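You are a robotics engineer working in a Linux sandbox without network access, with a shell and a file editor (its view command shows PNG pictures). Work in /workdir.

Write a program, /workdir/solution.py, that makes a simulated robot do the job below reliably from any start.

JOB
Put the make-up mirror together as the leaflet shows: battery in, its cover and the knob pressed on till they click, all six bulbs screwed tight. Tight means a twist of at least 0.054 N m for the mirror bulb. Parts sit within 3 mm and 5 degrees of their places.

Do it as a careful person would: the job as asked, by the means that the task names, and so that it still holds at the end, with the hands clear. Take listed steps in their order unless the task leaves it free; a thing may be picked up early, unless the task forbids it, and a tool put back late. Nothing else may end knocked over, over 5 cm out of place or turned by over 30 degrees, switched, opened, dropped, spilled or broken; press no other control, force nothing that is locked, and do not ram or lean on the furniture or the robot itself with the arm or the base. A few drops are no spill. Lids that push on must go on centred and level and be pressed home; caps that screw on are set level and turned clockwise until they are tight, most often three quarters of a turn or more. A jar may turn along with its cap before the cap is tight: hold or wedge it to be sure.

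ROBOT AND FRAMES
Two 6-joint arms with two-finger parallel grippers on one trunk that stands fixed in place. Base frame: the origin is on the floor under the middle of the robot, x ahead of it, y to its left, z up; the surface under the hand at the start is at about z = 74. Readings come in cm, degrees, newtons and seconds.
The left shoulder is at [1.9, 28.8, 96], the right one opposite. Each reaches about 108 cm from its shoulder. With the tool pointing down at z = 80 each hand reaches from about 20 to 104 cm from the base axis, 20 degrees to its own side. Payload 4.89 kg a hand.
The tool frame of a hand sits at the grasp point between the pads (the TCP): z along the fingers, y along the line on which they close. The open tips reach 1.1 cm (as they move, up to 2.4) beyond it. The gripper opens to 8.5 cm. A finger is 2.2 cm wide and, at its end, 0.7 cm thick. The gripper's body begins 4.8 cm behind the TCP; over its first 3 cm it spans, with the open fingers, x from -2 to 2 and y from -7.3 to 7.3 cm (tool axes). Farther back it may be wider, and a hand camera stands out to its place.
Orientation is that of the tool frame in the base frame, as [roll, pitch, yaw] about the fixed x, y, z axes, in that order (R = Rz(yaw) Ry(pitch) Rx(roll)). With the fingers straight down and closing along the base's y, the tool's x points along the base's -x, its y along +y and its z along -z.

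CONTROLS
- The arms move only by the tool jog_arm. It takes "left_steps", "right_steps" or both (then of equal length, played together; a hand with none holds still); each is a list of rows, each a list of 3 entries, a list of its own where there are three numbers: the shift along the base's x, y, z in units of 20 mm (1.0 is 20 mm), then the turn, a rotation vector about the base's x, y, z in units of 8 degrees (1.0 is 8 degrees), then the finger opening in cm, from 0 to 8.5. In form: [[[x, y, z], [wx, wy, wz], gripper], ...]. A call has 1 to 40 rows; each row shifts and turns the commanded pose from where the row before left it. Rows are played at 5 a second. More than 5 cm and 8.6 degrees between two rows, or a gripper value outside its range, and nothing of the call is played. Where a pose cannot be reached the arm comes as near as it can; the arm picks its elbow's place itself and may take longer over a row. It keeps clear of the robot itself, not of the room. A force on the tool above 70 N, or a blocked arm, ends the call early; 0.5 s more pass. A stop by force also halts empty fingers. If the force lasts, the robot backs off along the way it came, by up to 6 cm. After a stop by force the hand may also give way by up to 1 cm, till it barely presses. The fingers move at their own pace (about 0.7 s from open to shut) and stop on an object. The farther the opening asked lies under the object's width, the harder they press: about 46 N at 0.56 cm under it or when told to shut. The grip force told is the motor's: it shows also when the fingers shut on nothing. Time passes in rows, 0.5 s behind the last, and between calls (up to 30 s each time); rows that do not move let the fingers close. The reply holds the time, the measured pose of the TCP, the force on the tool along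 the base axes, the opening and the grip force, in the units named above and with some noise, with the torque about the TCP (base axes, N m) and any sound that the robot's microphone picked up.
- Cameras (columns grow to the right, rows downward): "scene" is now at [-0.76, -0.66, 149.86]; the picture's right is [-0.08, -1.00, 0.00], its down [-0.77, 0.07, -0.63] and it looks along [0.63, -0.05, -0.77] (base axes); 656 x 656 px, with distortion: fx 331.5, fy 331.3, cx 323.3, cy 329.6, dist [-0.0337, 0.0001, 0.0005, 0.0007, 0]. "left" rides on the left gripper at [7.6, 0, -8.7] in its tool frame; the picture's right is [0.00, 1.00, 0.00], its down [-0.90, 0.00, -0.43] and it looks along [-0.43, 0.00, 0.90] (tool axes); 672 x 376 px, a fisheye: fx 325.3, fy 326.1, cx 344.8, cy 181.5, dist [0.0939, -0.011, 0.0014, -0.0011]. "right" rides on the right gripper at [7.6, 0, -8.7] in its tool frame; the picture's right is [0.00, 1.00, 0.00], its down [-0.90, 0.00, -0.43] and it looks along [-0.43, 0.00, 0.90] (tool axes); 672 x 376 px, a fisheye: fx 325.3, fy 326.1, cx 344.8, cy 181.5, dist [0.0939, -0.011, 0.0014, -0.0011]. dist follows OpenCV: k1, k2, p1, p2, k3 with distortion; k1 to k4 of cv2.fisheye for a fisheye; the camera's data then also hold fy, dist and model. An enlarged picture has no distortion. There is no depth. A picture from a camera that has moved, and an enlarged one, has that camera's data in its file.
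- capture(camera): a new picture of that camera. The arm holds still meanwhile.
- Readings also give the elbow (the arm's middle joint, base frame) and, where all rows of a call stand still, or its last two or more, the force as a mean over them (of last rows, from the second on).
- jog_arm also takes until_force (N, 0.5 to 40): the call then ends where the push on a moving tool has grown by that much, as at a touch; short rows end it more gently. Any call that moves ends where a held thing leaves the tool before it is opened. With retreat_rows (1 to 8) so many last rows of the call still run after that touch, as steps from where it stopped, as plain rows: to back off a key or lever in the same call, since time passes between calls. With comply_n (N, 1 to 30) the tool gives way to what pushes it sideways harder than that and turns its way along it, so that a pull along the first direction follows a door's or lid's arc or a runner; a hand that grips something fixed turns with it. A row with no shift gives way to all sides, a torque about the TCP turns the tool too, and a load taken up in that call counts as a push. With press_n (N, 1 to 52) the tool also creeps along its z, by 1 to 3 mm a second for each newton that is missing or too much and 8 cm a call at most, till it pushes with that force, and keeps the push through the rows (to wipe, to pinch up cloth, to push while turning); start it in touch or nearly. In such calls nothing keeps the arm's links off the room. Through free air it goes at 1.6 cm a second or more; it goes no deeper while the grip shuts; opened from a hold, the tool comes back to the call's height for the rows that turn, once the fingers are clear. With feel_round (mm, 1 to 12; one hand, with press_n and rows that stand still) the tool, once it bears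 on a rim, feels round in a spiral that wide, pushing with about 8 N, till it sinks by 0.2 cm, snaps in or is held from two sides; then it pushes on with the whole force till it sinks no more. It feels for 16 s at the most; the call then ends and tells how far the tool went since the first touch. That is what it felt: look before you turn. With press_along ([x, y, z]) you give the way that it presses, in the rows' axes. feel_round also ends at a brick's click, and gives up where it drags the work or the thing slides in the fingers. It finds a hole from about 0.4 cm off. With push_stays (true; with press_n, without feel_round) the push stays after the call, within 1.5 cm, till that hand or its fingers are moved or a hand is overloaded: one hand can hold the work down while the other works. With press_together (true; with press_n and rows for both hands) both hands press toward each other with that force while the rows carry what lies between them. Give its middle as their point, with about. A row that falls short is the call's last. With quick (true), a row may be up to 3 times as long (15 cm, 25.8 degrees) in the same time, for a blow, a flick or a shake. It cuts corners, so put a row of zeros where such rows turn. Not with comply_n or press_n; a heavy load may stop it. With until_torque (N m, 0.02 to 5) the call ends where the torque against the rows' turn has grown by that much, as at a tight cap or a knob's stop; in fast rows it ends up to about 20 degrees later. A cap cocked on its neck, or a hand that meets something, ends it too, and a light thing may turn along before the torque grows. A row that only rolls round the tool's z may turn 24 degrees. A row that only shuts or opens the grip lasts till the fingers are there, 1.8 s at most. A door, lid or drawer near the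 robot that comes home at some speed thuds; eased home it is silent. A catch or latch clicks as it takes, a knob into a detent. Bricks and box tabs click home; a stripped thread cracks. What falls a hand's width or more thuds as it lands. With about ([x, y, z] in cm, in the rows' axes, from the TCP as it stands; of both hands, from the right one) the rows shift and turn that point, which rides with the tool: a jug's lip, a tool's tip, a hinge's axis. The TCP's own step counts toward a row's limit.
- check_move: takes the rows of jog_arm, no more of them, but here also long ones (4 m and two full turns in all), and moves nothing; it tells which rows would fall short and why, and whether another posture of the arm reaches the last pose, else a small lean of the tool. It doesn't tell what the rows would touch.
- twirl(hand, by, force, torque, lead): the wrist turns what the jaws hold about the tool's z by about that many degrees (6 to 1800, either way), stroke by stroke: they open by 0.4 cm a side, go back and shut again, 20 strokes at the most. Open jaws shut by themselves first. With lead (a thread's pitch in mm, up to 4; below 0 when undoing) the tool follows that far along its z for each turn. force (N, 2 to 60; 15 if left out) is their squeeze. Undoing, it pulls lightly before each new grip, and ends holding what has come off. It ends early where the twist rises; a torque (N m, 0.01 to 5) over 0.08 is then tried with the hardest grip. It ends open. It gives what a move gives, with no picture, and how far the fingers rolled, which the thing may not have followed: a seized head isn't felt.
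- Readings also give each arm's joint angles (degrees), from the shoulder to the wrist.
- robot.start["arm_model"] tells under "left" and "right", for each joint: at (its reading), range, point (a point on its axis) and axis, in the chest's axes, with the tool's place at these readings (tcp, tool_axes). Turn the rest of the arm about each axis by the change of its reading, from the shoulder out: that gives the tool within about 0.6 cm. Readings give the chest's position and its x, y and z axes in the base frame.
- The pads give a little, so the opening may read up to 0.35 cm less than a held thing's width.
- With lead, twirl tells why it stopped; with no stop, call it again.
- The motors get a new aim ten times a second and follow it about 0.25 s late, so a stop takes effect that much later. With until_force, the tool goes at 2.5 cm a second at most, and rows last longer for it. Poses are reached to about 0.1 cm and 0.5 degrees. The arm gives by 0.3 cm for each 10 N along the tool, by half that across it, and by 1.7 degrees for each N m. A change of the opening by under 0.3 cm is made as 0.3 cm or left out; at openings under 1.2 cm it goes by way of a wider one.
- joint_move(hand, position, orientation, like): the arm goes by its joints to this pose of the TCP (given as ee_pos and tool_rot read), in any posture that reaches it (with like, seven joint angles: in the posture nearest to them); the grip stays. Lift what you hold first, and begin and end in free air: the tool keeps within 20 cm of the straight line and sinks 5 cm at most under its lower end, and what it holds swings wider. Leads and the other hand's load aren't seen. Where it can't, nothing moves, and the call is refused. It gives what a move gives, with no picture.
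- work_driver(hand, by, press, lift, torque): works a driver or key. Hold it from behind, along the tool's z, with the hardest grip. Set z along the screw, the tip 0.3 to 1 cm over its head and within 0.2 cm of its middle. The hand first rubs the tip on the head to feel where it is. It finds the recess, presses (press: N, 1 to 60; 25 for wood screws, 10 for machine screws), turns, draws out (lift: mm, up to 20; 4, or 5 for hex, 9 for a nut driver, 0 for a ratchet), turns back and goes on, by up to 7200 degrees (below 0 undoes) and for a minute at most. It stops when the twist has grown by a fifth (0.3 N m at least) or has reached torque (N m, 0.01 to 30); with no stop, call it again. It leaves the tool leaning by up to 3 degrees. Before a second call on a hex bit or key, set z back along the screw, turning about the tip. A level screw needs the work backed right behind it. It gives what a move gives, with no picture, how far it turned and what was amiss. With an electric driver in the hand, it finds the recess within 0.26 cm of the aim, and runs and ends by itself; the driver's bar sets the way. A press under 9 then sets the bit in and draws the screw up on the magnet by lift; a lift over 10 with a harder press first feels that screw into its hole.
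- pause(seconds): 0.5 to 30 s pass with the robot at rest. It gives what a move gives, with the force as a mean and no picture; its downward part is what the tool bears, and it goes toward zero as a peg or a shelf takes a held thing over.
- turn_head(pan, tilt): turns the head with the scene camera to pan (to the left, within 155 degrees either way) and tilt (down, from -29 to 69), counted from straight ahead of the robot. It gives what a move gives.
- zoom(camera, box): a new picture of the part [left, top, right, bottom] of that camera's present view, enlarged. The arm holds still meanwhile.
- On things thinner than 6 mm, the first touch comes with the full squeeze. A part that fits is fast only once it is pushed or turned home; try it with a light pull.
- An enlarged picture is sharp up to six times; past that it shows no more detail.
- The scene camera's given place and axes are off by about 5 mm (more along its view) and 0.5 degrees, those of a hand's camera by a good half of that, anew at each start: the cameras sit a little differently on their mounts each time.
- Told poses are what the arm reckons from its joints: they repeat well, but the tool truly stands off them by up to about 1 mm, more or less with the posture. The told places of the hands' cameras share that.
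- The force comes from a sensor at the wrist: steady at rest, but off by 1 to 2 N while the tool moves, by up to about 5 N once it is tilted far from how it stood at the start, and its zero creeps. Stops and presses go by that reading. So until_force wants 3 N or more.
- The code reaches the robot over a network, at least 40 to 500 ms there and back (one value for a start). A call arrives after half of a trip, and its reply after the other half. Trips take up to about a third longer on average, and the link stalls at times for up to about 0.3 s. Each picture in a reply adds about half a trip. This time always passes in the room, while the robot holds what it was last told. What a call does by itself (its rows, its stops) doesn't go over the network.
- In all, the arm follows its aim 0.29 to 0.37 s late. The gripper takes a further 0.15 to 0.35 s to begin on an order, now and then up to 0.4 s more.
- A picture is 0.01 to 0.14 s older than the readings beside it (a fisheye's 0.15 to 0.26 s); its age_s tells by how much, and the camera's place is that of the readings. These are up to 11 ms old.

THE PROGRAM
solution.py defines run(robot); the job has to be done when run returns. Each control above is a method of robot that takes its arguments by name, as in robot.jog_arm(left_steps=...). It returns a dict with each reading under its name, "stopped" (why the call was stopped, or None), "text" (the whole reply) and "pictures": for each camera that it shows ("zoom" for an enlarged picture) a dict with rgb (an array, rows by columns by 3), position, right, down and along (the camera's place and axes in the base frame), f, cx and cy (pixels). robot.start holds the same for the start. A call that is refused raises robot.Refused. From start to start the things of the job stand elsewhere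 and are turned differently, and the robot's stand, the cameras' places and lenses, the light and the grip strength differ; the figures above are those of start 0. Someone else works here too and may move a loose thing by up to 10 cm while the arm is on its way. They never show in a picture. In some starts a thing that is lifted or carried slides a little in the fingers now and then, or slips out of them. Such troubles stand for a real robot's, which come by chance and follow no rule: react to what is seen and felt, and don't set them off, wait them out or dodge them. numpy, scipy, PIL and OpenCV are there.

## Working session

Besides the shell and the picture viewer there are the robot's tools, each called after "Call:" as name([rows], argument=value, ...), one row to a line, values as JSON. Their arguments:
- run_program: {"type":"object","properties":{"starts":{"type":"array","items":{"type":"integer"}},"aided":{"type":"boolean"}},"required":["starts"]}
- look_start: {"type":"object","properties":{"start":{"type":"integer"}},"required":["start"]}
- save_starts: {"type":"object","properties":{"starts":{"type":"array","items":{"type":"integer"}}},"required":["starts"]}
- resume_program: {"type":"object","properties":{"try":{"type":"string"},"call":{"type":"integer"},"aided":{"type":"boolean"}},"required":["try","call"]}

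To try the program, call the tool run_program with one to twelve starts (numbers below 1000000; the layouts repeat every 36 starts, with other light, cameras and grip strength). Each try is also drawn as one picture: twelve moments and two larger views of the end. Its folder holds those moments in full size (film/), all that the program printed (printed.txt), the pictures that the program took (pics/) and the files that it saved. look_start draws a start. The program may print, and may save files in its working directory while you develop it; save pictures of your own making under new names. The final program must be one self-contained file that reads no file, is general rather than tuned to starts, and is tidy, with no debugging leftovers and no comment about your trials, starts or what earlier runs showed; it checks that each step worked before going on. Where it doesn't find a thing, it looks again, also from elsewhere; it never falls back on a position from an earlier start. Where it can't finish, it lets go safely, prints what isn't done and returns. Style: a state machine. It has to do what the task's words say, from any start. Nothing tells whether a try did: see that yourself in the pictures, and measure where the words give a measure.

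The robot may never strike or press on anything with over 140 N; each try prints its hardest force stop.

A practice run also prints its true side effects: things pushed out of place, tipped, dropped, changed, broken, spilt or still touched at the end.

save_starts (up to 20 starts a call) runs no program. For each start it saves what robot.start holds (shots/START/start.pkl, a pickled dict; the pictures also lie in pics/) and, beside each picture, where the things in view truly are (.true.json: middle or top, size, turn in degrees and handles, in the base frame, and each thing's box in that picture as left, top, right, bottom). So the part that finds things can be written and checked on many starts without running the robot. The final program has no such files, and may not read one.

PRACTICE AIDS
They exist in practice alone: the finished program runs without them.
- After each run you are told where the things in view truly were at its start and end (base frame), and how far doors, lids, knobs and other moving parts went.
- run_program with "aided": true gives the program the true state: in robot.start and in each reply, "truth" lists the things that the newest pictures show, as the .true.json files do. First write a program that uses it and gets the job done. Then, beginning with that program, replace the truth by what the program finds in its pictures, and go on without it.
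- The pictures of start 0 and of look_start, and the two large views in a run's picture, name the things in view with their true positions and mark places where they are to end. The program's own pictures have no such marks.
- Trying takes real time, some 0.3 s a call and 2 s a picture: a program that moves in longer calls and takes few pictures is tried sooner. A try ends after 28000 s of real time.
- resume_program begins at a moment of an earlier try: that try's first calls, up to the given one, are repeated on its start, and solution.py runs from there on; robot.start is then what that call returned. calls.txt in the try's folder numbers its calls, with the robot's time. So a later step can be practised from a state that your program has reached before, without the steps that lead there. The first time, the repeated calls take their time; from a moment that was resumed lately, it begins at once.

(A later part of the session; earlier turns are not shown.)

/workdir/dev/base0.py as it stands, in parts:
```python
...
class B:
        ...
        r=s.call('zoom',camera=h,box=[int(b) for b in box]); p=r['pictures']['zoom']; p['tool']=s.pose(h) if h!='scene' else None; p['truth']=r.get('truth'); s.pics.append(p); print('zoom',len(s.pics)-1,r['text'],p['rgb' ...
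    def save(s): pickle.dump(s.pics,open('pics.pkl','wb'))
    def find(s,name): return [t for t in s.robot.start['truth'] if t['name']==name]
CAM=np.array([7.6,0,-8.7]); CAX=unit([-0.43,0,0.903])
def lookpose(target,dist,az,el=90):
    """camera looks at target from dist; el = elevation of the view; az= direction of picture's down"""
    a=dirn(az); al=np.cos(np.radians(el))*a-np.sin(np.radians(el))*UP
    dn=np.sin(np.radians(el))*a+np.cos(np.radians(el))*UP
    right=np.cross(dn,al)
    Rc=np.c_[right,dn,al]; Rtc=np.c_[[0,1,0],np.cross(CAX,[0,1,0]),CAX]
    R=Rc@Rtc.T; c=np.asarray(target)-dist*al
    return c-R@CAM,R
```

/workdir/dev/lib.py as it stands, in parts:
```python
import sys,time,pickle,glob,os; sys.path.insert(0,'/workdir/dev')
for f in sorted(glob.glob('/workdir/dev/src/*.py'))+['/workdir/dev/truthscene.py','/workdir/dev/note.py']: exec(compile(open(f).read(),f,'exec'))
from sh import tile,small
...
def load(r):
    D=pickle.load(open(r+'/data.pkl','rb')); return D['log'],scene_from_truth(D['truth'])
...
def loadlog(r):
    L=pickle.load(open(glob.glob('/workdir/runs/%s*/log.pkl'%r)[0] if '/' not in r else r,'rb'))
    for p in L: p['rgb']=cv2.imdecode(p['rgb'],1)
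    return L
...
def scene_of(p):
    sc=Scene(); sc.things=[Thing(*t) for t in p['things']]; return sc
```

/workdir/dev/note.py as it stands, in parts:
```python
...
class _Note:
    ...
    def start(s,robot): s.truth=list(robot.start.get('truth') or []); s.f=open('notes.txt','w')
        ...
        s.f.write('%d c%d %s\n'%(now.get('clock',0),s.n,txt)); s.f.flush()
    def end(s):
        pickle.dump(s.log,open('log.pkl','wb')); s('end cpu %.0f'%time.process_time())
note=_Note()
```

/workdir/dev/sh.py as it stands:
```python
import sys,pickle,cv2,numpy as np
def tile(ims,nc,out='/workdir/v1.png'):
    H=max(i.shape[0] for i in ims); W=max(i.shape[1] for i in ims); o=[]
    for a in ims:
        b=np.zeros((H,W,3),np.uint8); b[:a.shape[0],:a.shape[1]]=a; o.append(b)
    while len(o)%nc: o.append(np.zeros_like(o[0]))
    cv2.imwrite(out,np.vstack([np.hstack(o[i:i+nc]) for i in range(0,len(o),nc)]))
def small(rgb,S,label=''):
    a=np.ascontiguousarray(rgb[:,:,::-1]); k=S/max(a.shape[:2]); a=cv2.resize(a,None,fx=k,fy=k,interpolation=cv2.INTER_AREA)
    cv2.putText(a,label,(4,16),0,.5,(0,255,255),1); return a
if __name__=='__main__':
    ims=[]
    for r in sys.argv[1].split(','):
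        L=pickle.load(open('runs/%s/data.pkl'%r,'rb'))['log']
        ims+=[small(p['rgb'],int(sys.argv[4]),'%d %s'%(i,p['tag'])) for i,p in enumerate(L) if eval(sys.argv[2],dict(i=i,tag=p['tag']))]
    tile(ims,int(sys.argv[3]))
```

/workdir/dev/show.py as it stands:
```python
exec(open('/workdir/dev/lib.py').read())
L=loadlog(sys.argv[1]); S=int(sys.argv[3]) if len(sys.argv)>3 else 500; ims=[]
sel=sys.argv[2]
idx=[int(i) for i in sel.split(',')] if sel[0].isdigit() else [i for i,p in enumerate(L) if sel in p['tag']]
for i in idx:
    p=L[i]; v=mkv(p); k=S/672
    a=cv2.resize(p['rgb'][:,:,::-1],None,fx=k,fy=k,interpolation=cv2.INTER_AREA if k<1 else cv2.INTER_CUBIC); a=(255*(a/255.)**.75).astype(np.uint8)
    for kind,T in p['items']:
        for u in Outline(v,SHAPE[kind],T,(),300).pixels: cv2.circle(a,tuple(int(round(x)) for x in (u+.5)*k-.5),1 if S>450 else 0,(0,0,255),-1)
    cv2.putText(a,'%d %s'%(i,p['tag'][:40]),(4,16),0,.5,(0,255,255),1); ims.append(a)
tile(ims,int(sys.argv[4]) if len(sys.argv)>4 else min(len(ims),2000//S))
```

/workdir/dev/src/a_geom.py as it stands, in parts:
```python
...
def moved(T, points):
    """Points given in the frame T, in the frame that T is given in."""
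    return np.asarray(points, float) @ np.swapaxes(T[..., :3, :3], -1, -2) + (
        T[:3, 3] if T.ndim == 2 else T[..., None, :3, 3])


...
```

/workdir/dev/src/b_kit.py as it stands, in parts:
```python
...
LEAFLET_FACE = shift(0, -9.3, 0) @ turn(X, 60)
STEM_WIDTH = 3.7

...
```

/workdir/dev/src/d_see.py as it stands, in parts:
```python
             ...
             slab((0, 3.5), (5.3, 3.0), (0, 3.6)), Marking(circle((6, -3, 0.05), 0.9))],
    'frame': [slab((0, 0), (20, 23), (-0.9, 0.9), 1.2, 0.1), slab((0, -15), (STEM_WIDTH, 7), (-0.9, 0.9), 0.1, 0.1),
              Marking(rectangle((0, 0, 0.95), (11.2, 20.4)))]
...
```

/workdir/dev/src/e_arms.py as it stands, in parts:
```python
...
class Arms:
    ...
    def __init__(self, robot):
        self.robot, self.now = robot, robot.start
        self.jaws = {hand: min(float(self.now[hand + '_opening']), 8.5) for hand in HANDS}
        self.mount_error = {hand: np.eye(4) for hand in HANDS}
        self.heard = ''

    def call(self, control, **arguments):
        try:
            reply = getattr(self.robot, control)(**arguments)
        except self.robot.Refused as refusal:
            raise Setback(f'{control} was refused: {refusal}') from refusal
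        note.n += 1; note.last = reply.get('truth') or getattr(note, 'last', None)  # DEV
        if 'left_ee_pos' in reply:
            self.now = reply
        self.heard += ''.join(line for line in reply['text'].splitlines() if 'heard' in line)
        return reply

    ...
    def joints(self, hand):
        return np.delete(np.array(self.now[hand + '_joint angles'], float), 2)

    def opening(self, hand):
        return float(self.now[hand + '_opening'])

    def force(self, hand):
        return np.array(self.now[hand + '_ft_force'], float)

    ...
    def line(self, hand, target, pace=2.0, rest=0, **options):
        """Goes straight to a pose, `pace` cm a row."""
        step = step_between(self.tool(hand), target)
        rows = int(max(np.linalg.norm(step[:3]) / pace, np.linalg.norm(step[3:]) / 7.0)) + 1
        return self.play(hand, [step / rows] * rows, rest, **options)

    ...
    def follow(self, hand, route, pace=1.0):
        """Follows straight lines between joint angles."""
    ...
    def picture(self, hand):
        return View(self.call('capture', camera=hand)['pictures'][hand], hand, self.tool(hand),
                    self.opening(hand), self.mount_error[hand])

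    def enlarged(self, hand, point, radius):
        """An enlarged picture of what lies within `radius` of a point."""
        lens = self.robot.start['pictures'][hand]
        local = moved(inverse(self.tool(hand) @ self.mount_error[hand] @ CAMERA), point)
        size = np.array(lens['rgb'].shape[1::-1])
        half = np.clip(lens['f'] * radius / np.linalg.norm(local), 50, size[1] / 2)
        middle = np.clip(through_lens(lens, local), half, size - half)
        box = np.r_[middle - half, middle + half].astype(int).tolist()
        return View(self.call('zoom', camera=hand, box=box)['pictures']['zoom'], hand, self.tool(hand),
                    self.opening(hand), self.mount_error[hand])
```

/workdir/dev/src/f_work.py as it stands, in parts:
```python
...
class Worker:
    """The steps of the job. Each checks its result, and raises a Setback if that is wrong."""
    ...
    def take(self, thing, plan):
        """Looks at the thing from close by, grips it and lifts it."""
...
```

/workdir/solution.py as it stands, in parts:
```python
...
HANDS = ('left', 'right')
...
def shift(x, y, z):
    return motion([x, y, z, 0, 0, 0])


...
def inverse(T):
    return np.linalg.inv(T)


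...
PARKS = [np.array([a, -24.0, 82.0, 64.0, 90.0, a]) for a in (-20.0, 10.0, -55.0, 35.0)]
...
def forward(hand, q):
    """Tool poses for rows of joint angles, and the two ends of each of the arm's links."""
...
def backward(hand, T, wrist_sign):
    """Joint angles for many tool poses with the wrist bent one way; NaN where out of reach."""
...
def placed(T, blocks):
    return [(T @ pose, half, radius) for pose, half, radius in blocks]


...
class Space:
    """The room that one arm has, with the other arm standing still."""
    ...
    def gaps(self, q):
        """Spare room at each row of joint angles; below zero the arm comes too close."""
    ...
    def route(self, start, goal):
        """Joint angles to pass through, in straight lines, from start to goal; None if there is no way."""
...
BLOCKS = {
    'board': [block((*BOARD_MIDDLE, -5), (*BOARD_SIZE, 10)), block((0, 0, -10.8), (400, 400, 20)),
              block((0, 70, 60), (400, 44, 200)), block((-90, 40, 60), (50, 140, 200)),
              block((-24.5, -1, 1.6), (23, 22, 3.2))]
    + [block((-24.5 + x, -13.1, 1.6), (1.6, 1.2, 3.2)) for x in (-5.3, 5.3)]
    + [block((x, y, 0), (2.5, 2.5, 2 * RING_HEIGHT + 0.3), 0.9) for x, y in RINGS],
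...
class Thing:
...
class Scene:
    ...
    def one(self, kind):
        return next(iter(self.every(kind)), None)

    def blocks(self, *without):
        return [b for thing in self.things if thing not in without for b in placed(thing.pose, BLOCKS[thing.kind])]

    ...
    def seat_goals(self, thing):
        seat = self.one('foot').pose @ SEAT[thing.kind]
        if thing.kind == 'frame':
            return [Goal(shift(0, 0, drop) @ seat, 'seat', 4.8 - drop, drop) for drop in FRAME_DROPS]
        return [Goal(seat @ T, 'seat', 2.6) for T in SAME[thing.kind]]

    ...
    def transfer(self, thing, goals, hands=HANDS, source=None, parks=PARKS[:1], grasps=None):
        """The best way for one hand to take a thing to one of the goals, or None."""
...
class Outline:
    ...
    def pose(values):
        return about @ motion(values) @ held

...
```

View /workdir/v1.png

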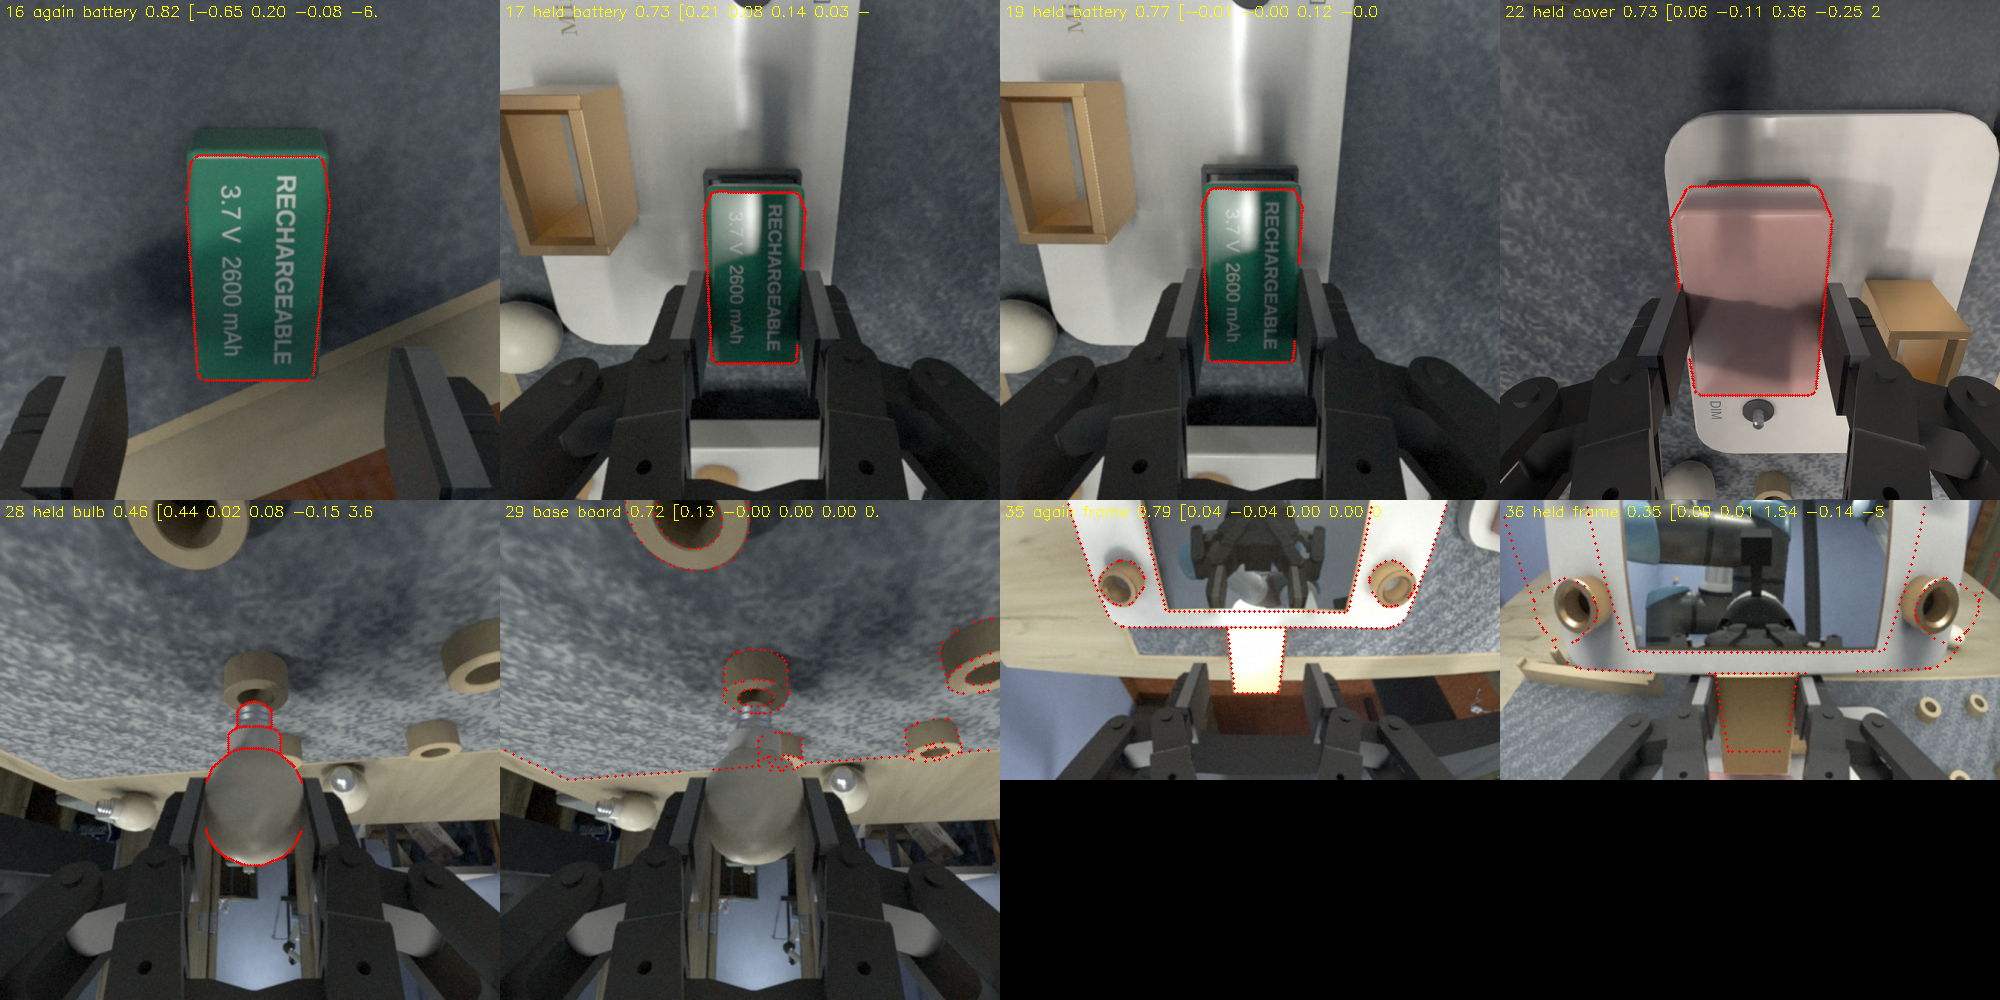

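```bash
cd /workdir; grep -n -i "frame\|stem" dev/e[1-3].py | head; cat runs/003_start0/printed.txt | cut -c1-200 | head -40; cat runs/002_start0/printed.txt | cut -c1-200 | head -20
```

```text
dev/e2.py:21:    # weigh the frame
dev/e2.py:26:    b.move(h,p+4*UP,R,v=.5); still(b,h,6); b.cap(h); print(tr(b,'mirror frame'))
dev/e2.py:27:    still(b,h,25); b.cap('scene'); print(tr(b,'mirror frame'))
move err [-6.    2.78  3.14] | 2.9 [75.81, 3.07, 95.42] [178.2, -19.8, 145.4] F [-0.2, 0.4, -0.1] T [-0.04, -0.02, 0.05] op 8.53 0.1 q [21.4, 69.0, 0.0, 6.0, 56.1, 96.2, -12.5] None []
     >> ['left hand out of reach, approached as far as the arm can: row 10 (row 10: joint 3 at its end (1 is at the shoulder); short by 1.7 cm and 3.0 degrees)', "left joints allow a turn about the to
clock: 2.9
left_ee_pos: [75.81, 3.07, 95.42]
left_tool_rot: [178.2, -19.8, 145.4]
left_ft_force: [-0.2, 0.4, -0.1]
left_wrist_torque: [-0.04, -0.02, 0.05]
left_opening: 8.53
left_gripper_force: 0.1
left_joint angles: [21.4, 69.0, 0.0, 6.0, 56.1, 96.2, -12.5]
left_elbow: [42.7, 26.9, 111.31]
left hand out of reach, approached as far as the arm can: row 10 (row 10: joint 3 at its end (1 is at the shoulder); short by 1.7 cm and 3.0 degrees)
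right_ee_pos: [66.67, -29.02, 103.93]
right_tool_rot: [179.9, 0.0, 180.0]
right_ft_force: [0.2, 0.0, -0.1]
right_wrist_torque: [0.01, 0.04, 0.01]
right_opening: 8.53
right_gripper_force: 0.1
right_joint angles: [-0.4, 16.9, 0.0, 85.7, 102.6, 89.9, -0.4]
right_elbow: [18.31, -41.39, 136.71]
left joints allow a turn about the tool's z of: [160.0, -180.0]
chest position: [-0.03, -0.01, 96.01]
chest axes: [[1.0, -0.0001, 0.0001], [0.0001, 1.0, 0.0], [-0.0001, 0.0, 1.0]]
head pan, tilt: [-4.8, 50.6]
2.014181613922119
3.0494937896728516
zoom 1 2.13 times; it has an f, cx and cy of its own (672, 672, 3) 691.5 335.4 339.6
4.17495322227478
zoom 2 7.40 times; it has an f, cx and cy of its own (672, 672, 3) 2406.6 334.2 309.5
move err [ 0.11 -0.01  0.01] | 6.1 [76.3, 5.9, 89.75] [179.9, 9.4, 134.8] F [-0.7, 0.0, 0.9] T [0.03, -0.11, 0.03] op 8.53 0.1 q [16.1, 41.6, 0.0, 71.9, 121.7, 85.6, -28.8] None []
     >> ["left joints allow a turn about the tool's z of: [140.0, -200.0]"]
zoom 3 2.13 times; it has an f, cx and cy of its own (672, 672, 3) 691.5 335.4 339.6
move err [-5.3  -5.55 -4.46] | 9.1 [87.52, 18.33, 99.28] [179.9, -7.4, 134.9] F [0.2, -0.4, 0.4] T [0.04, 0.07, 0.02] op 8.53 0.0 q [8.4, 68.8, 0.0, 1.9, 64.9, 94.5, -36.5] None []
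     >> ['left hand out of reach, approached as far as the arm can: row 7 (row 7: joint 3 at its end (1 is at the shoulder); short by 0.4 cm and 1.0 degrees)', "left joints allow a turn about the tool
zoom 4 1.66 times; it has an f, cx and cy of its own (672, 672, 3) 541.4 335.4 339.1
move err [-0.03 -0.11  0.05] | 12.6 [82.6, 33.96, 92.15] [-179.8, 14.5, 134.9] F [-0.7, -0.5, 0.9] T [0.12, -0.09, 0.02] op 8.53 0.0 q [-7.7, 36.9, 0.0, 77.1, 122.7, 78.4, -51.9] None []
     >> ["left joints allow a turn about the tool's z of: [120.0, -220.0]"]
zoom 5 1.66 times; it has an f, cx and cy of its own (672, 672, 3) 541.4 335.4 339.1
move err [-0.03  0.14 -0.01] | 16.6 [74.08, 12.62, 85.17] [179.5, -10.4, 170.3] F [0.2, 0.7, 0.2] T [-0.1, 0.03, 0.03] op 8.53 0.1 q [12.9, 46.8, 0.0, 64.7, 101.1, 89.9, 3.1] None []
     >> ["left joints allow a turn about the tool's z of: [170.0, -170.0]"]
dict_keys(['stopped', 'text', 'clock', 'left_ee_pos', 'left_tool_rot', 'left_ft_force', 'left_wrist_torque', 'left_opening', 'left_gripper_force', 'left_joint angles', 'left_elbow', 'right_ee_pos', 'r
stopped None
text clock: 0.0
left_ee_pos: [54.6, 12.89, 107.27]
left_tool_rot: [-180.0, 0.0, -180.0]
left_ft_force: [0.0, 0.0, 0.0]
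left_wrist_torque: [0.0, 0.0, 0.0]
left_opening: 8.53
left_gripper_force: 0.3
left_joint angles: [17.2, 8.6, 0.0, 91.0, 99.6, 90.0, 17.3]
left_elbow: [11.91, 39.41, 137.99]
right_ee_pos: [66.68, -29.03, 103.93]
right_tool_rot: [179.9, 0.0, 180.0]
right_ft_force: [0.0, 0.0, 0.0]
right_wrist_torque: [0.0, 0.0, 0.0]
right_opening: 8.53
right_gripper_force: 0.0
right_joint angles: [-0.4, 16.9, 0.0, 85.7, 102.6, 89.9, -0.4]
right_elbow: [18.31, -41.39, 136.71]
chest position: [-0.02, -0.01, 96.01]
```

```bash
cd /workdir; sed -n 19,30p dev/e2.py; tail -18 runs/006_start2/printed.txt | cut -c1-230 | grep -v ">>"
```

```text
    for k in range(2): st([2,0,0],n=2);st([-2,0,0],n=2)
    for k in range(2): st([0,2,0],n=2);st([0,-2,0],n=2)
    # weigh the frame
    ft=b.find('mirror foot')[0]; fy=ft['yaw']; F=lambda x,y,z: np.array([*ft['centre'][:2],0])+x*dirn(fy)+y*dirn(fy+90)+z*UP
    p=F(-24.5,-14.0,78.3); R=down(fy+90+180)
    print(ik(h,p,R,False),ik(h,p,down(fy+90),False))
    b.move(h,p+8*UP,R,g=6); b.move(h,p,R,v=1.5); still(b,h,4); grip(b,h,0);still(b,h,4)
    b.move(h,p+4*UP,R,v=.5); still(b,h,6); b.cap(h); print(tr(b,'mirror frame'))
    still(b,h,25); b.cap('scene'); print(tr(b,'mirror frame'))
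    b.move(h,p+.2*UP,R,v=.5); grip(b,h,6); b.move(h,p+8*UP,R)
    # push the foot
    p=F(0,-8.5,75.2+2.4); R=down(fy+180); b.move(h,p+8*UP,R,g=0); b.move(h,p,R,v=1.5); still(b,h,4)
move err [-0.06 -0.05  0.01] | 97.2 [41.94, 12.95, 77.61] [-179.7, -0.3, 89.6] F [-10.0, 0.9, 2.2] T [-0.04, 0.0, -0.05] op 0.0 35.9 q [22.2, 20.4, 0.0, 129.6, 149.7, 90.1, -68.2] None []
move err [-0.03 -0.05  0.03] | 99.5 [42.22, 12.95, 77.63] [179.7, 0.5, 90.1] F [-12.0, -2.1, 1.8] T [-0.01, 0.05, -0.1] op 0.0 35.7 q [21.8, 20.5, 0.0, 129.9, 150.9, 89.7, -68.2] None []
move err [-0.25 -0.05  0.03] | 101.6 [42.25, 12.95, 77.63] [179.9, 0.1, 89.8] F [-17.9, -2.7, 5.7] T [-0.02, 0.04, -0.09] op 0.0 35.6 q [21.9, 20.6, 0.0, 129.6, 150.3, 90.0, -68.3] None []
move err [0.06 0.06 0.03] | 104.3 [42.81, 13.06, 77.63] [-179.7, -0.3, 90.0] F [-16.2, -2.6, 5.1] T [0.01, 0.04, -0.13] op 0.0 36.0 q [21.6, 21.0, 0.0, 128.5, 149.1, 90.2, -68.4] None []
move err [-0.16  0.07  0.01] | 106.4 [42.84, 13.07, 77.61] [-179.9, 0.0, 89.8] F [-21.5, 0.1, 9.5] T [-0.05, 0.07, -0.14] op 0.0 36.4 q [21.5, 21.0, 0.0, 128.8, 149.6, 90.0, -68.7] None []
move err [0.26 0.06 0.01] | 108.9 [43.51, 13.06, 77.61] [179.8, 0.0, 90.1] F [-12.8, -0.7, 7.3] T [-0.07, -0.02, -0.1] op 0.0 35.5 q [21.2, 21.5, 0.0, 128.1, 149.8, 90.0, -68.7] None []
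[([51.5, 13.2, 77.4], -89.0, 0)]
move err [ 0.39 -0.03 -0.15] | 110.0 [41.39, 12.97, 77.45] [179.4, -0.1, 90.3] F [0.1, -0.4, 0.3] T [0.05, 0.02, 0.01] op 0.0 36.0 q [22.5, 20.2, 0.0, 131.0, 151.7, 90.3, -67.2] None []
move err [-0.02 -0.03  0.04] | 111.3 [40.98, 12.97, 85.64] [180.0, 0.0, 90.3] F [0.4, -0.2, -0.4] T [0.03, 0.05, 0.0] op 0.0 36.3 q [22.5, 8.4, 0.0, 127.6, 136.1, 90.0, -67.1] None []
```

```bash
cd /workdir; grep -v ">>" runs/006_start2/printed.txt | grep -B3 -A7 "^grip" | cut -c1-170 | head -30
```

```text
move err [ 0.   -0.01 -0.02] | 60.9 [35.5, 37.49, 86.28] [-179.9, -0.1, -180.0] F [0.3, -0.4, 0.1] T [0.06, 0.03, 0.0] op 6.05 0.1 q [-18.1, -17.3, 0.0, 149.0, 131.6, 89.
move err [ 0.02 -0.04  0.03] | 62.8 [35.52, 37.46, 78.33] [180.0, -0.1, -179.9] F [-0.3, -0.2, 0.2] T [0.02, -0.05, 0.01] op 6.05 0.1 q [-17.9, 1.4, 0.0, 155.0, 156.3, 90
still {} | 64.3 [35.5, 37.46, 78.35] [180.0, -0.1, -179.9] F [-0.4, -0.5, 0.3] T [0.07, -0.06, 0.01] op 6.05 0.1 q [-17.9, 1.4, 0.0, 155.0, 156.3, 90.1, -17.7] None []
grip | 66.2 [35.48, 37.45, 78.35] [180.0, -0.3, -179.9] F [0.4, -0.1, 0.6] T [0.11, 0.28, 0.01] op 3.96 48.2 q [-17.8, 1.3, 0.0, 155.0, 156.1, 90.1, -17.7] None []
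still {} | 67.7 [35.48, 37.45, 78.33] [180.0, -0.5, -179.9] F [-0.4, 0.1, 0.2] T [-0.24, 0.27, -0.02] op 3.96 48.0 q [-17.8, 1.4, 0.0, 154.8, 155.8, 90.2, -17.7] None []
move err [-0.02  0.05  0.03] | 70.0 [35.48, 37.55, 82.33] [179.9, 0.2, -179.9] F [-0.3, -0.4, -4.3] T [0.05, 0.43, 0.0] op 3.96 48.1 q [-18.0, -9.3, 0.0, 152.6, 143.5, 90
still {} | 71.9 [35.48, 37.55, 82.33] [179.9, 0.2, -179.9] F [-0.3, -0.1, -4.0] T [0.01, 0.42, -0.01] op 3.96 48.4 q [-18.0, -9.3, 0.0, 152.6, 143.6, 90.1, -17.9] None []
[([45.0, 37.6, 82.8], -90.0, 1)]
still {} | 77.8 [35.48, 37.55, 82.33] [179.9, 0.2, -179.9] F [-0.1, -0.4, -4.1] T [0.04, 0.46, 0.0] op 3.96 47.5 q [-18.0, -9.3, 0.0, 152.6, 143.6, 90.1, -17.9] None []
[([45.0, 37.6, 82.8], -90.0, 1)]
move err [ 0.    0.   -0.02] | 80.2 [35.5, 37.5, 78.48] [179.9, 0.2, -179.9] F [0.2, 0.0, -3.5] T [-0.01, 0.5, 0.0] op 3.96 47.6 q [-17.9, 0.9, 0.0, 155.2, 156.3, 90.1, -
grip | 81.9 [35.49, 37.5, 78.48] [179.9, 0.2, -179.9] F [-0.4, -0.5, -0.2] T [0.07, -0.05, -0.01] op 6.0 0.0 q [-17.9, 0.9, 0.0, 155.2, 156.3, 90.1, -17.8] None []
move err [-0.08 -0.03  0.06] | 83.2 [35.42, 37.47, 86.36] [179.9, 0.0, -179.9] F [0.0, -0.3, -0.4] T [0.05, 0.0, -0.02] op 6.0 0.1 q [-17.9, -17.4, 0.0, 149.0, 131.6, 90.
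move err [ 0.1   0.01 -0.03] | 86.5 [41.1, 13.01, 85.57] [-179.9, -0.2, 89.7] F [0.0, -0.1, 0.4] T [0.01, 0.01, 0.0] op 0.0 36.2 q [22.5, 8.7, 0.0, 127.4, 135.8, 90.1, -6
move err [-0.01  0.04 -0.02] | 88.4 [40.99, 13.04, 77.58] [-179.9, -0.1, 89.8] F [0.2, -0.4, 0.7] T [0.05, 0.02, 0.01] op 0.0 35.6 q [22.5, 19.7, 0.0, 131.1, 150.7, 90.0,
still {} | 89.9 [40.99, 13.04, 77.61] [-179.9, -0.1, 89.8] F [0.1, -0.2, 0.4] T [0.03, 0.02, 0.01] op 0.0 35.9 q [22.5, 19.7, 0.0, 131.1, 150.7, 90.0, -67.7] None []
move err [-0.03  0.    0.  ] | 92.6 [41.47, 13.0, 77.6] [180.0, 0.4, 90.3] F [-0.8, -0.2, -0.1] T [0.01, -0.1, 0.01] op 0.0 36.2 q [22.0, 19.9, 0.0, 130.7, 150.8, 89.6, -
move err [-0.24  0.    0.01] | 94.7 [41.51, 13.0, 77.61] [-179.6, -0.1, 90.2] F [-6.8, 2.1, 1.6] T [0.03, -0.04, -0.01] op 0.0 36.0 q [22.2, 20.1, 0.0, 130.2, 149.9, 90.0
move err [-0.06 -0.05  0.01] | 97.2 [41.94, 12.95, 77.61] [-179.7, -0.3, 89.6] F [-10.0, 0.9, 2.2] T [-0.04, 0.0, -0.05] op 0.0 35.9 q [22.2, 20.4, 0.0, 129.6, 149.7, 90.
```

```bash
cd /workdir; python - <<'E'
p='dev/note.py'; s=open(p).read()
s=s.replace("    def end(s):\n        pickle.dump(s.log,open('log.pkl','wb'));","""    def save(s):
        w=s.worker; th=w.scene.things
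        s.states=getattr(s,'states',{})
        s.states[s.n]=pickle.dumps(dict(things=[dict(t.__dict__) for t in th],mount=w.arms.mount_error,jaws=w.arms.jaws,hand=w.hand,held=th.index(w.held) if w.held in th else None,hold=w.hold,width=w.width,lens={h:dict(l,rgb=np.zeros((376,672,0))) for h,l in w.arms.lens.items()}))
    def restore(s,w):
        if RESUME is None: return False
        import base64
        s.n=RESUME[0]; d=pickle.loads(base64.b64decode(RESUME[1])); w.scene.things=[Thing(**t) for t in d['things']]; w.arms.mount_error=d['mount']; w.arms.jaws=d['jaws']; w.hand=d['hand']
        w.held=None if d['held'] is None else w.scene.things[d['held']]; w.hold=d['hold']; w.width=d['width']; w.arms.lens=d['lens']; return True
    def end(s):
        pickle.dump(getattr(s,'states',{}),open('states.pkl','wb'))
        pickle.dump(s.log,open('log.pkl','wb'));""")
s+="RESUME=None\n"
open(p,'w').write(s)
p='dev/src/e_arms.py'; s=open(p).read()
s=s.replace("        self.heard = ''\n","        self.lens = robot.start['pictures']\n        self.heard = ''\n",1).replace("lens = self.robot.start['pictures'][hand]","lens = self.lens[hand]")
s=s.replace("""    def call(self, control, **arguments):
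""","""    def call(self, control, **arguments):
        note.save()  # DEV
""")
open(p,'w').write(s)
p='dev/note.py'; s=open(p).read()
s=s.replace("for h,l in w.arms.lens.items()}","for h,l in w.arms.lens.items() if h in HANDS}")
open(p,'w').write(s)
E
cat > dev/resume.py <<'E'
import sys,pickle,base64,glob
r,n=sys.argv[1],int(sys.argv[2])
S=pickle.load(open(glob.glob('/workdir/runs/%s*/states.pkl'%r)[0],'rb'))
s=''.join(open(f).read() for f in sorted(glob.glob('/workdir/dev/src/*.py')))+open('/workdir/dev/note.py').read()
s+='RESUME=(%d,%r)\n'%(n,base64.b64encode(S[n]))
if len(sys.argv)>3: s+=open(sys.argv[3]).read()
open('/workdir/solution.py','w').write(s); compile(s,'s','exec')
E
python - <<'E'
exec(open('/workdir/dev/lib.py').read())
L=loadlog('011'); p=L[35]
d=dict(things=[dict(kind=k,pose=T,place=pl) for k,T,pl in p['things']],mount={h:[q['mount'] for q in L if q['hand']==h][-1] for h in HANDS},jaws={'left':5.2,'right':4.9},hand='left',held=None,hold=None,width=None,lens={h:dict({k:q[k] for k in ('f','fy','cx','cy','dist','model')},rgb=np.zeros((376,672,0))) for h in HANDS for q in [L[0]]})
pickle.dump({163:pickle.dumps(d)},open('/workdir/runs/011_start9/states.pkl','wb'))
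sc=scene_of(p); fr=sc.one('frame'); t=sc.transfer(fr,sc.seat_goals(fr)); print(t.hand,t.pick_sign,t.put_sign,t.cost,t.grasp, t.goal)
tool=fr.pose@t.grasp.tool; hold=inverse(t.grasp.tool)
q0=backward('left',shift(0,0,2.5)@tool,t.pick_sign)[0]; q1=backward('left',shift(0,0,t.goal.hover)@t.goal.pose@t.grasp.tool,t.put_sign)[0]
S=Space('left',sc.blocks(fr),PARKS[0],4,placed(hold,BLOCKS['frame'])); R=S.route(q0,q1); print(R)
for a,b in zip(R,R[1:]):
    for q in np.linspace(a,b,7):
        T=inverse(sc.one('board').pose)@forward('left',q)[0][0]@hold; print(T[:3,3],T[:3,1],T[:3,2],S.gaps(q[None]))
E
```

```text
left 1.0 -1.0 1.6153294200570536 Grasp(tool=array([[  0.  ,   1.  ,   0.  ,   0.  ],
       [  0.97,   0.  ,  -0.26, -13.07],
       [ -0.26,   0.  ,  -0.97,   0.87],
       [  0.  ,   0.  ,   0.  ,   1.  ]]), width=3.7, dislike=0.0) Goal(pose=array([[-0.  ,  0.  , -1.  , 58.02],
       [-1.  , -0.  ,  0.  , 17.9 ],
       [ 0.  ,  1.  ,  0.  , 95.2 ],
       [ 0.  ,  0.  ,  0.  ,  1.  ]]), place='seat', hover=4.5, dislike=0.3)
[[ -19.89    6.25  135.91  128.03   95.07  160.67]
 [ -14.14    4.15  129.28  121.11   87.72  146.08]
 [  19.57   21.75  125.47   41.35 -108.87    5.26]]
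[-24.41  -0.77   5.8 ] [0. 1. 0.] [ 0. -0.  1.] [1.6]
[-22.85  -0.01   6.6 ] [0.06 1.   0.01] [-0.03 -0.01  1.  ] [1.59]
[-21.25   0.69   7.45] [0.11 0.99 0.03] [-0.06 -0.02  1.  ] [2.08]
[-19.64   1.31   8.35] [0.16 0.99 0.04] [-0.09 -0.03  1.  ] [2.72]
[-18.     1.86   9.31] [0.21 0.98 0.06] [-0.12 -0.04  0.99] [3.39]
[-16.35   2.33  10.31] [0.26 0.96 0.08] [-0.15 -0.04  0.99] [3.95]
[-14.7    2.72  11.36] [0.31 0.95 0.1 ] [-0.18 -0.05  0.98] [4.3]
[-14.7    2.72  11.36] [0.31 0.95 0.1 ] [-0.18 -0.05  0.98] [4.3]
[ 4.1  -1.48 17.2 ] [0.4  0.84 0.36] [-0.75  0.08  0.65] [1.99]
[11.96 -1.68 28.2 ] [0.08 0.79 0.61] [-0.99  0.01  0.12] [9.6]
[10.88  2.02 34.92] [-0.39  0.65  0.65] [-0.92 -0.28 -0.27] [9.6]
[ 6.34  5.3  34.75] [-0.67  0.31  0.67] [-0.67 -0.65 -0.37] [9.6]
[ 2.46  5.66 30.5 ] [-0.53 -0.01  0.85] [-0.34 -0.91 -0.22] [9.6]
[ 0.15  3.71 24.9 ] [0. 0. 1.] [-0. -1.  0.] [1.1]
```

```bash
cd /workdir; sed -i 's/STEM_WIDTH = 3.7/STEM_WIDTH = 4.0/' dev/src/b_kit.py; sed -i 's/slab((0, -15), (STEM_WIDTH, 7), (-0.9, 0.9), 0.1, 0.1)/slab((0, -15), (3.72, 7), (-0.9, 0.9), 0.1, 0.1)/' dev/src/d_see.py; cat > dev/x1.py <<'E'
def run(robot):
    note.start(robot); w=Worker(robot); note.worker=w; note.restore(w); sc=w.scene; A=w.arms; h='left'
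    def st(tag):
        v=A.picture(h); note(tag,A.force(h),np.array(A.now[h+'_wrist_torque']),A.opening(h),A.joints(h),view=v,items=[('frame',A.tool(h)@w.hold)])
    try:
        fr=sc.one('frame'); t=sc.transfer(fr,sc.seat_goals(fr))
        w.take(fr,t); st('lifted')
        A.line(h,shift(0,0,10)@A.tool(h),1.0,2); st('high')
        q1=backward(h,shift(0,0,t.goal.hover+6)@t.goal.pose@inverse(w.hold),t.put_sign)[0]
        S=Space(h,sc.blocks(fr),PARKS[0],4,placed(w.hold,BLOCKS['frame'])); R=S.route(A.joints(h),q1); note(R)
        for a,b in zip(R,R[1:]):
            qs=np.linspace(a,b,6)
            for u,v in zip(qs,qs[1:]): A.follow(h,[u,v],.6); st('way')
        A.line(h,shift(0,0,-6)@A.tool(h),1.0,2); st('hover')
        note('',view=A.enlarged(h,moved(sc.one('foot').pose,(0,3.5,3.6)),8))
    except Setback as e: note('SETBACK',e)
    finally: note.end()
E
python dev/resume.py 011 163 dev/x1.py
```

```text
(no output)
```

Call:
resume_program(try="011_start9", call=163, aided=true)

```text
start 9: the program ran to its end; ended at 372 s after 24 calls; force stops 0; side effects: vanity frame is still touched; picture: runs/012_start9/film.png
truly, at the start (base frame, cm): mirror battery middle [39.1, 19.9, 75.8], turned 152.0 degrees; mirror frame middle [50.0, 42.5, 78.7], turned -90.0 degrees; battery cover middle [69.1, -17.0, 75.7], turned -47.0 degrees; dimmer knob middle [45.4, -1.9, 75.6], turned -100.0 degrees; mirror bulb middle [46.1, 3.5, 76.5], turned -41.0 degrees; mirror bulb middle [49.9, -17.9, 75.7], turned 7.0 degrees; mirror bulb middle [56.4, -19.4, 75.7], turned 95.0 degrees; mirror bulb middle [64.3, 27.0, 76.5], turned -106.0 degrees; mirror bulb middle [74.9, -12.0, 75.7], turned 138.0 degrees; mirror bulb middle [36.7,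 -23.0, 75.7], turned 32.0 degrees; mirror foot middle [54.5, 18.0, 77.4], turned -90.0 degrees; mirror parts board middle [50.5, 19.0, 76.0], turned -90.0 degrees; mirror leaflet middle [79.5, 23.4, 87.3], turned -90.0 degrees
truly, at the end (base frame, cm): mirror frame middle [59.9, 17.9, 95.7], turned -90.0 degrees; battery cover middle [51.5, 22.0, 77.7], turned -90.0 degrees; dimmer knob middle [51.5, 12.0, 77.5], turned -88.0 degrees; mirror bulb middle [52.5, -5.0, 77.8], turned 90.0 degrees; mirror bulb middle [49.9, -17.9, 75.7], turned 7.0 degrees; mirror bulb middle [56.4, -19.4, 75.7], turned 95.0 degrees; mirror bulb middle [64.3, 27.0, 76.5], turned -106.0 degrees; mirror bulb middle [74.9, -12.0, 75.7], turned 138.0 degrees; mirror bulb middle [52.5, -12.6, 77.8], turned 177.0 degrees; mirror foot middle [54.5, 18.0, 77.4], turned -90.0 degrees; mirror parts board middle [50.5, 19.0, 76.0], turned -90.0 degrees; mirror leaflet middle [79.5, 23.4, 87.3], turned -90.0 degrees
```

```bash
cd /workdir; cut -c1-230 runs/012_start9/notes.txt; python dev/show.py 012 1,2,3,5,7,8,9,10 500
```

```text
336 c166 again frame 0.81 [0.02 -0.05 0.00 0.00 0.00 -0.09] |fra err [-0.04 -0.09 -0.00] tilt 0/0 #0
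344 c170 gripped frame 4.02 48.30 [0.20 0.60 -0.90]
346 c172 lifted [0.10 0.40 -4.30] [-0.12 0.29 0.07] 4.02 [-19.90 6.10 136.10 128.30 95.00 160.60] |fra err [-0.19 0.01 1.12] tilt 6/0 #1
350 c174 high [-0.30 0.00 -4.60] [0.00 0.47 0.02] 4.02 [-19.70 -6.00 128.50 108.60 95.20 160.80] |fra err [-0.14 -0.07 2.36] tilt 12/0 #2
350 c174 [-19.70 -6.00 128.50 108.60 95.20 160.80 19.61 14.22 123.09 31.63 -109.01 5.26]
354 c176 way [-1.60 2.10 -7.20] [-0.29 0.41 0.27] 4.02 [-11.80 -2.20 127.60 93.50 54.30 129.90] |fra err [0.05 2.00 1.81] tilt 47/49 #3
358 c178 way [-2.40 3.30 -8.10] [-0.50 0.34 0.46] 4.02 [-4.10 2.60 125.80 75.70 13.50 96.40] |fra err [-0.09 2.92 0.25] tilt 81/89 #4
361 c180 way [-2.70 5.00 -5.90] [-0.24 0.17 0.22] 4.02 [4.00 6.00 125.30 62.00 -27.60 67.40] |fra err [-1.48 2.45 -0.75] tilt 99/109 #5
365 c182 way [-2.20 4.40 -2.90] [-0.04 0.16 -0.22] 4.02 [11.90 10.20 124.20 47.10 -68.50 36.30] |fra err [-2.12 1.22 -0.18] tilt 94/104 #6
368 c184 way [-0.50 3.80 -0.70] [-0.06 0.48 -0.41] 4.02 [19.60 14.20 122.90 31.00 -109.00 5.10] |fra err [-2.43 -0.11 0.48] tilt 76/89 #7
371 c186 hover [-0.30 3.00 -1.00] [-0.03 0.46 -0.31] 4.02 [19.60 21.90 125.30 41.30 -109.00 5.20] |fra err [-2.47 -0.02 0.41] tilt 76/89 #8
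371 c187  #9
371 c187 end cpu 1Traceback (most recent call last):
  File "/workdir/dev/show.py", line 6, in <module>
    p=L[i]; v=mkv(p); k=S/672
      ~^^^
IndexError: list index out of range
```

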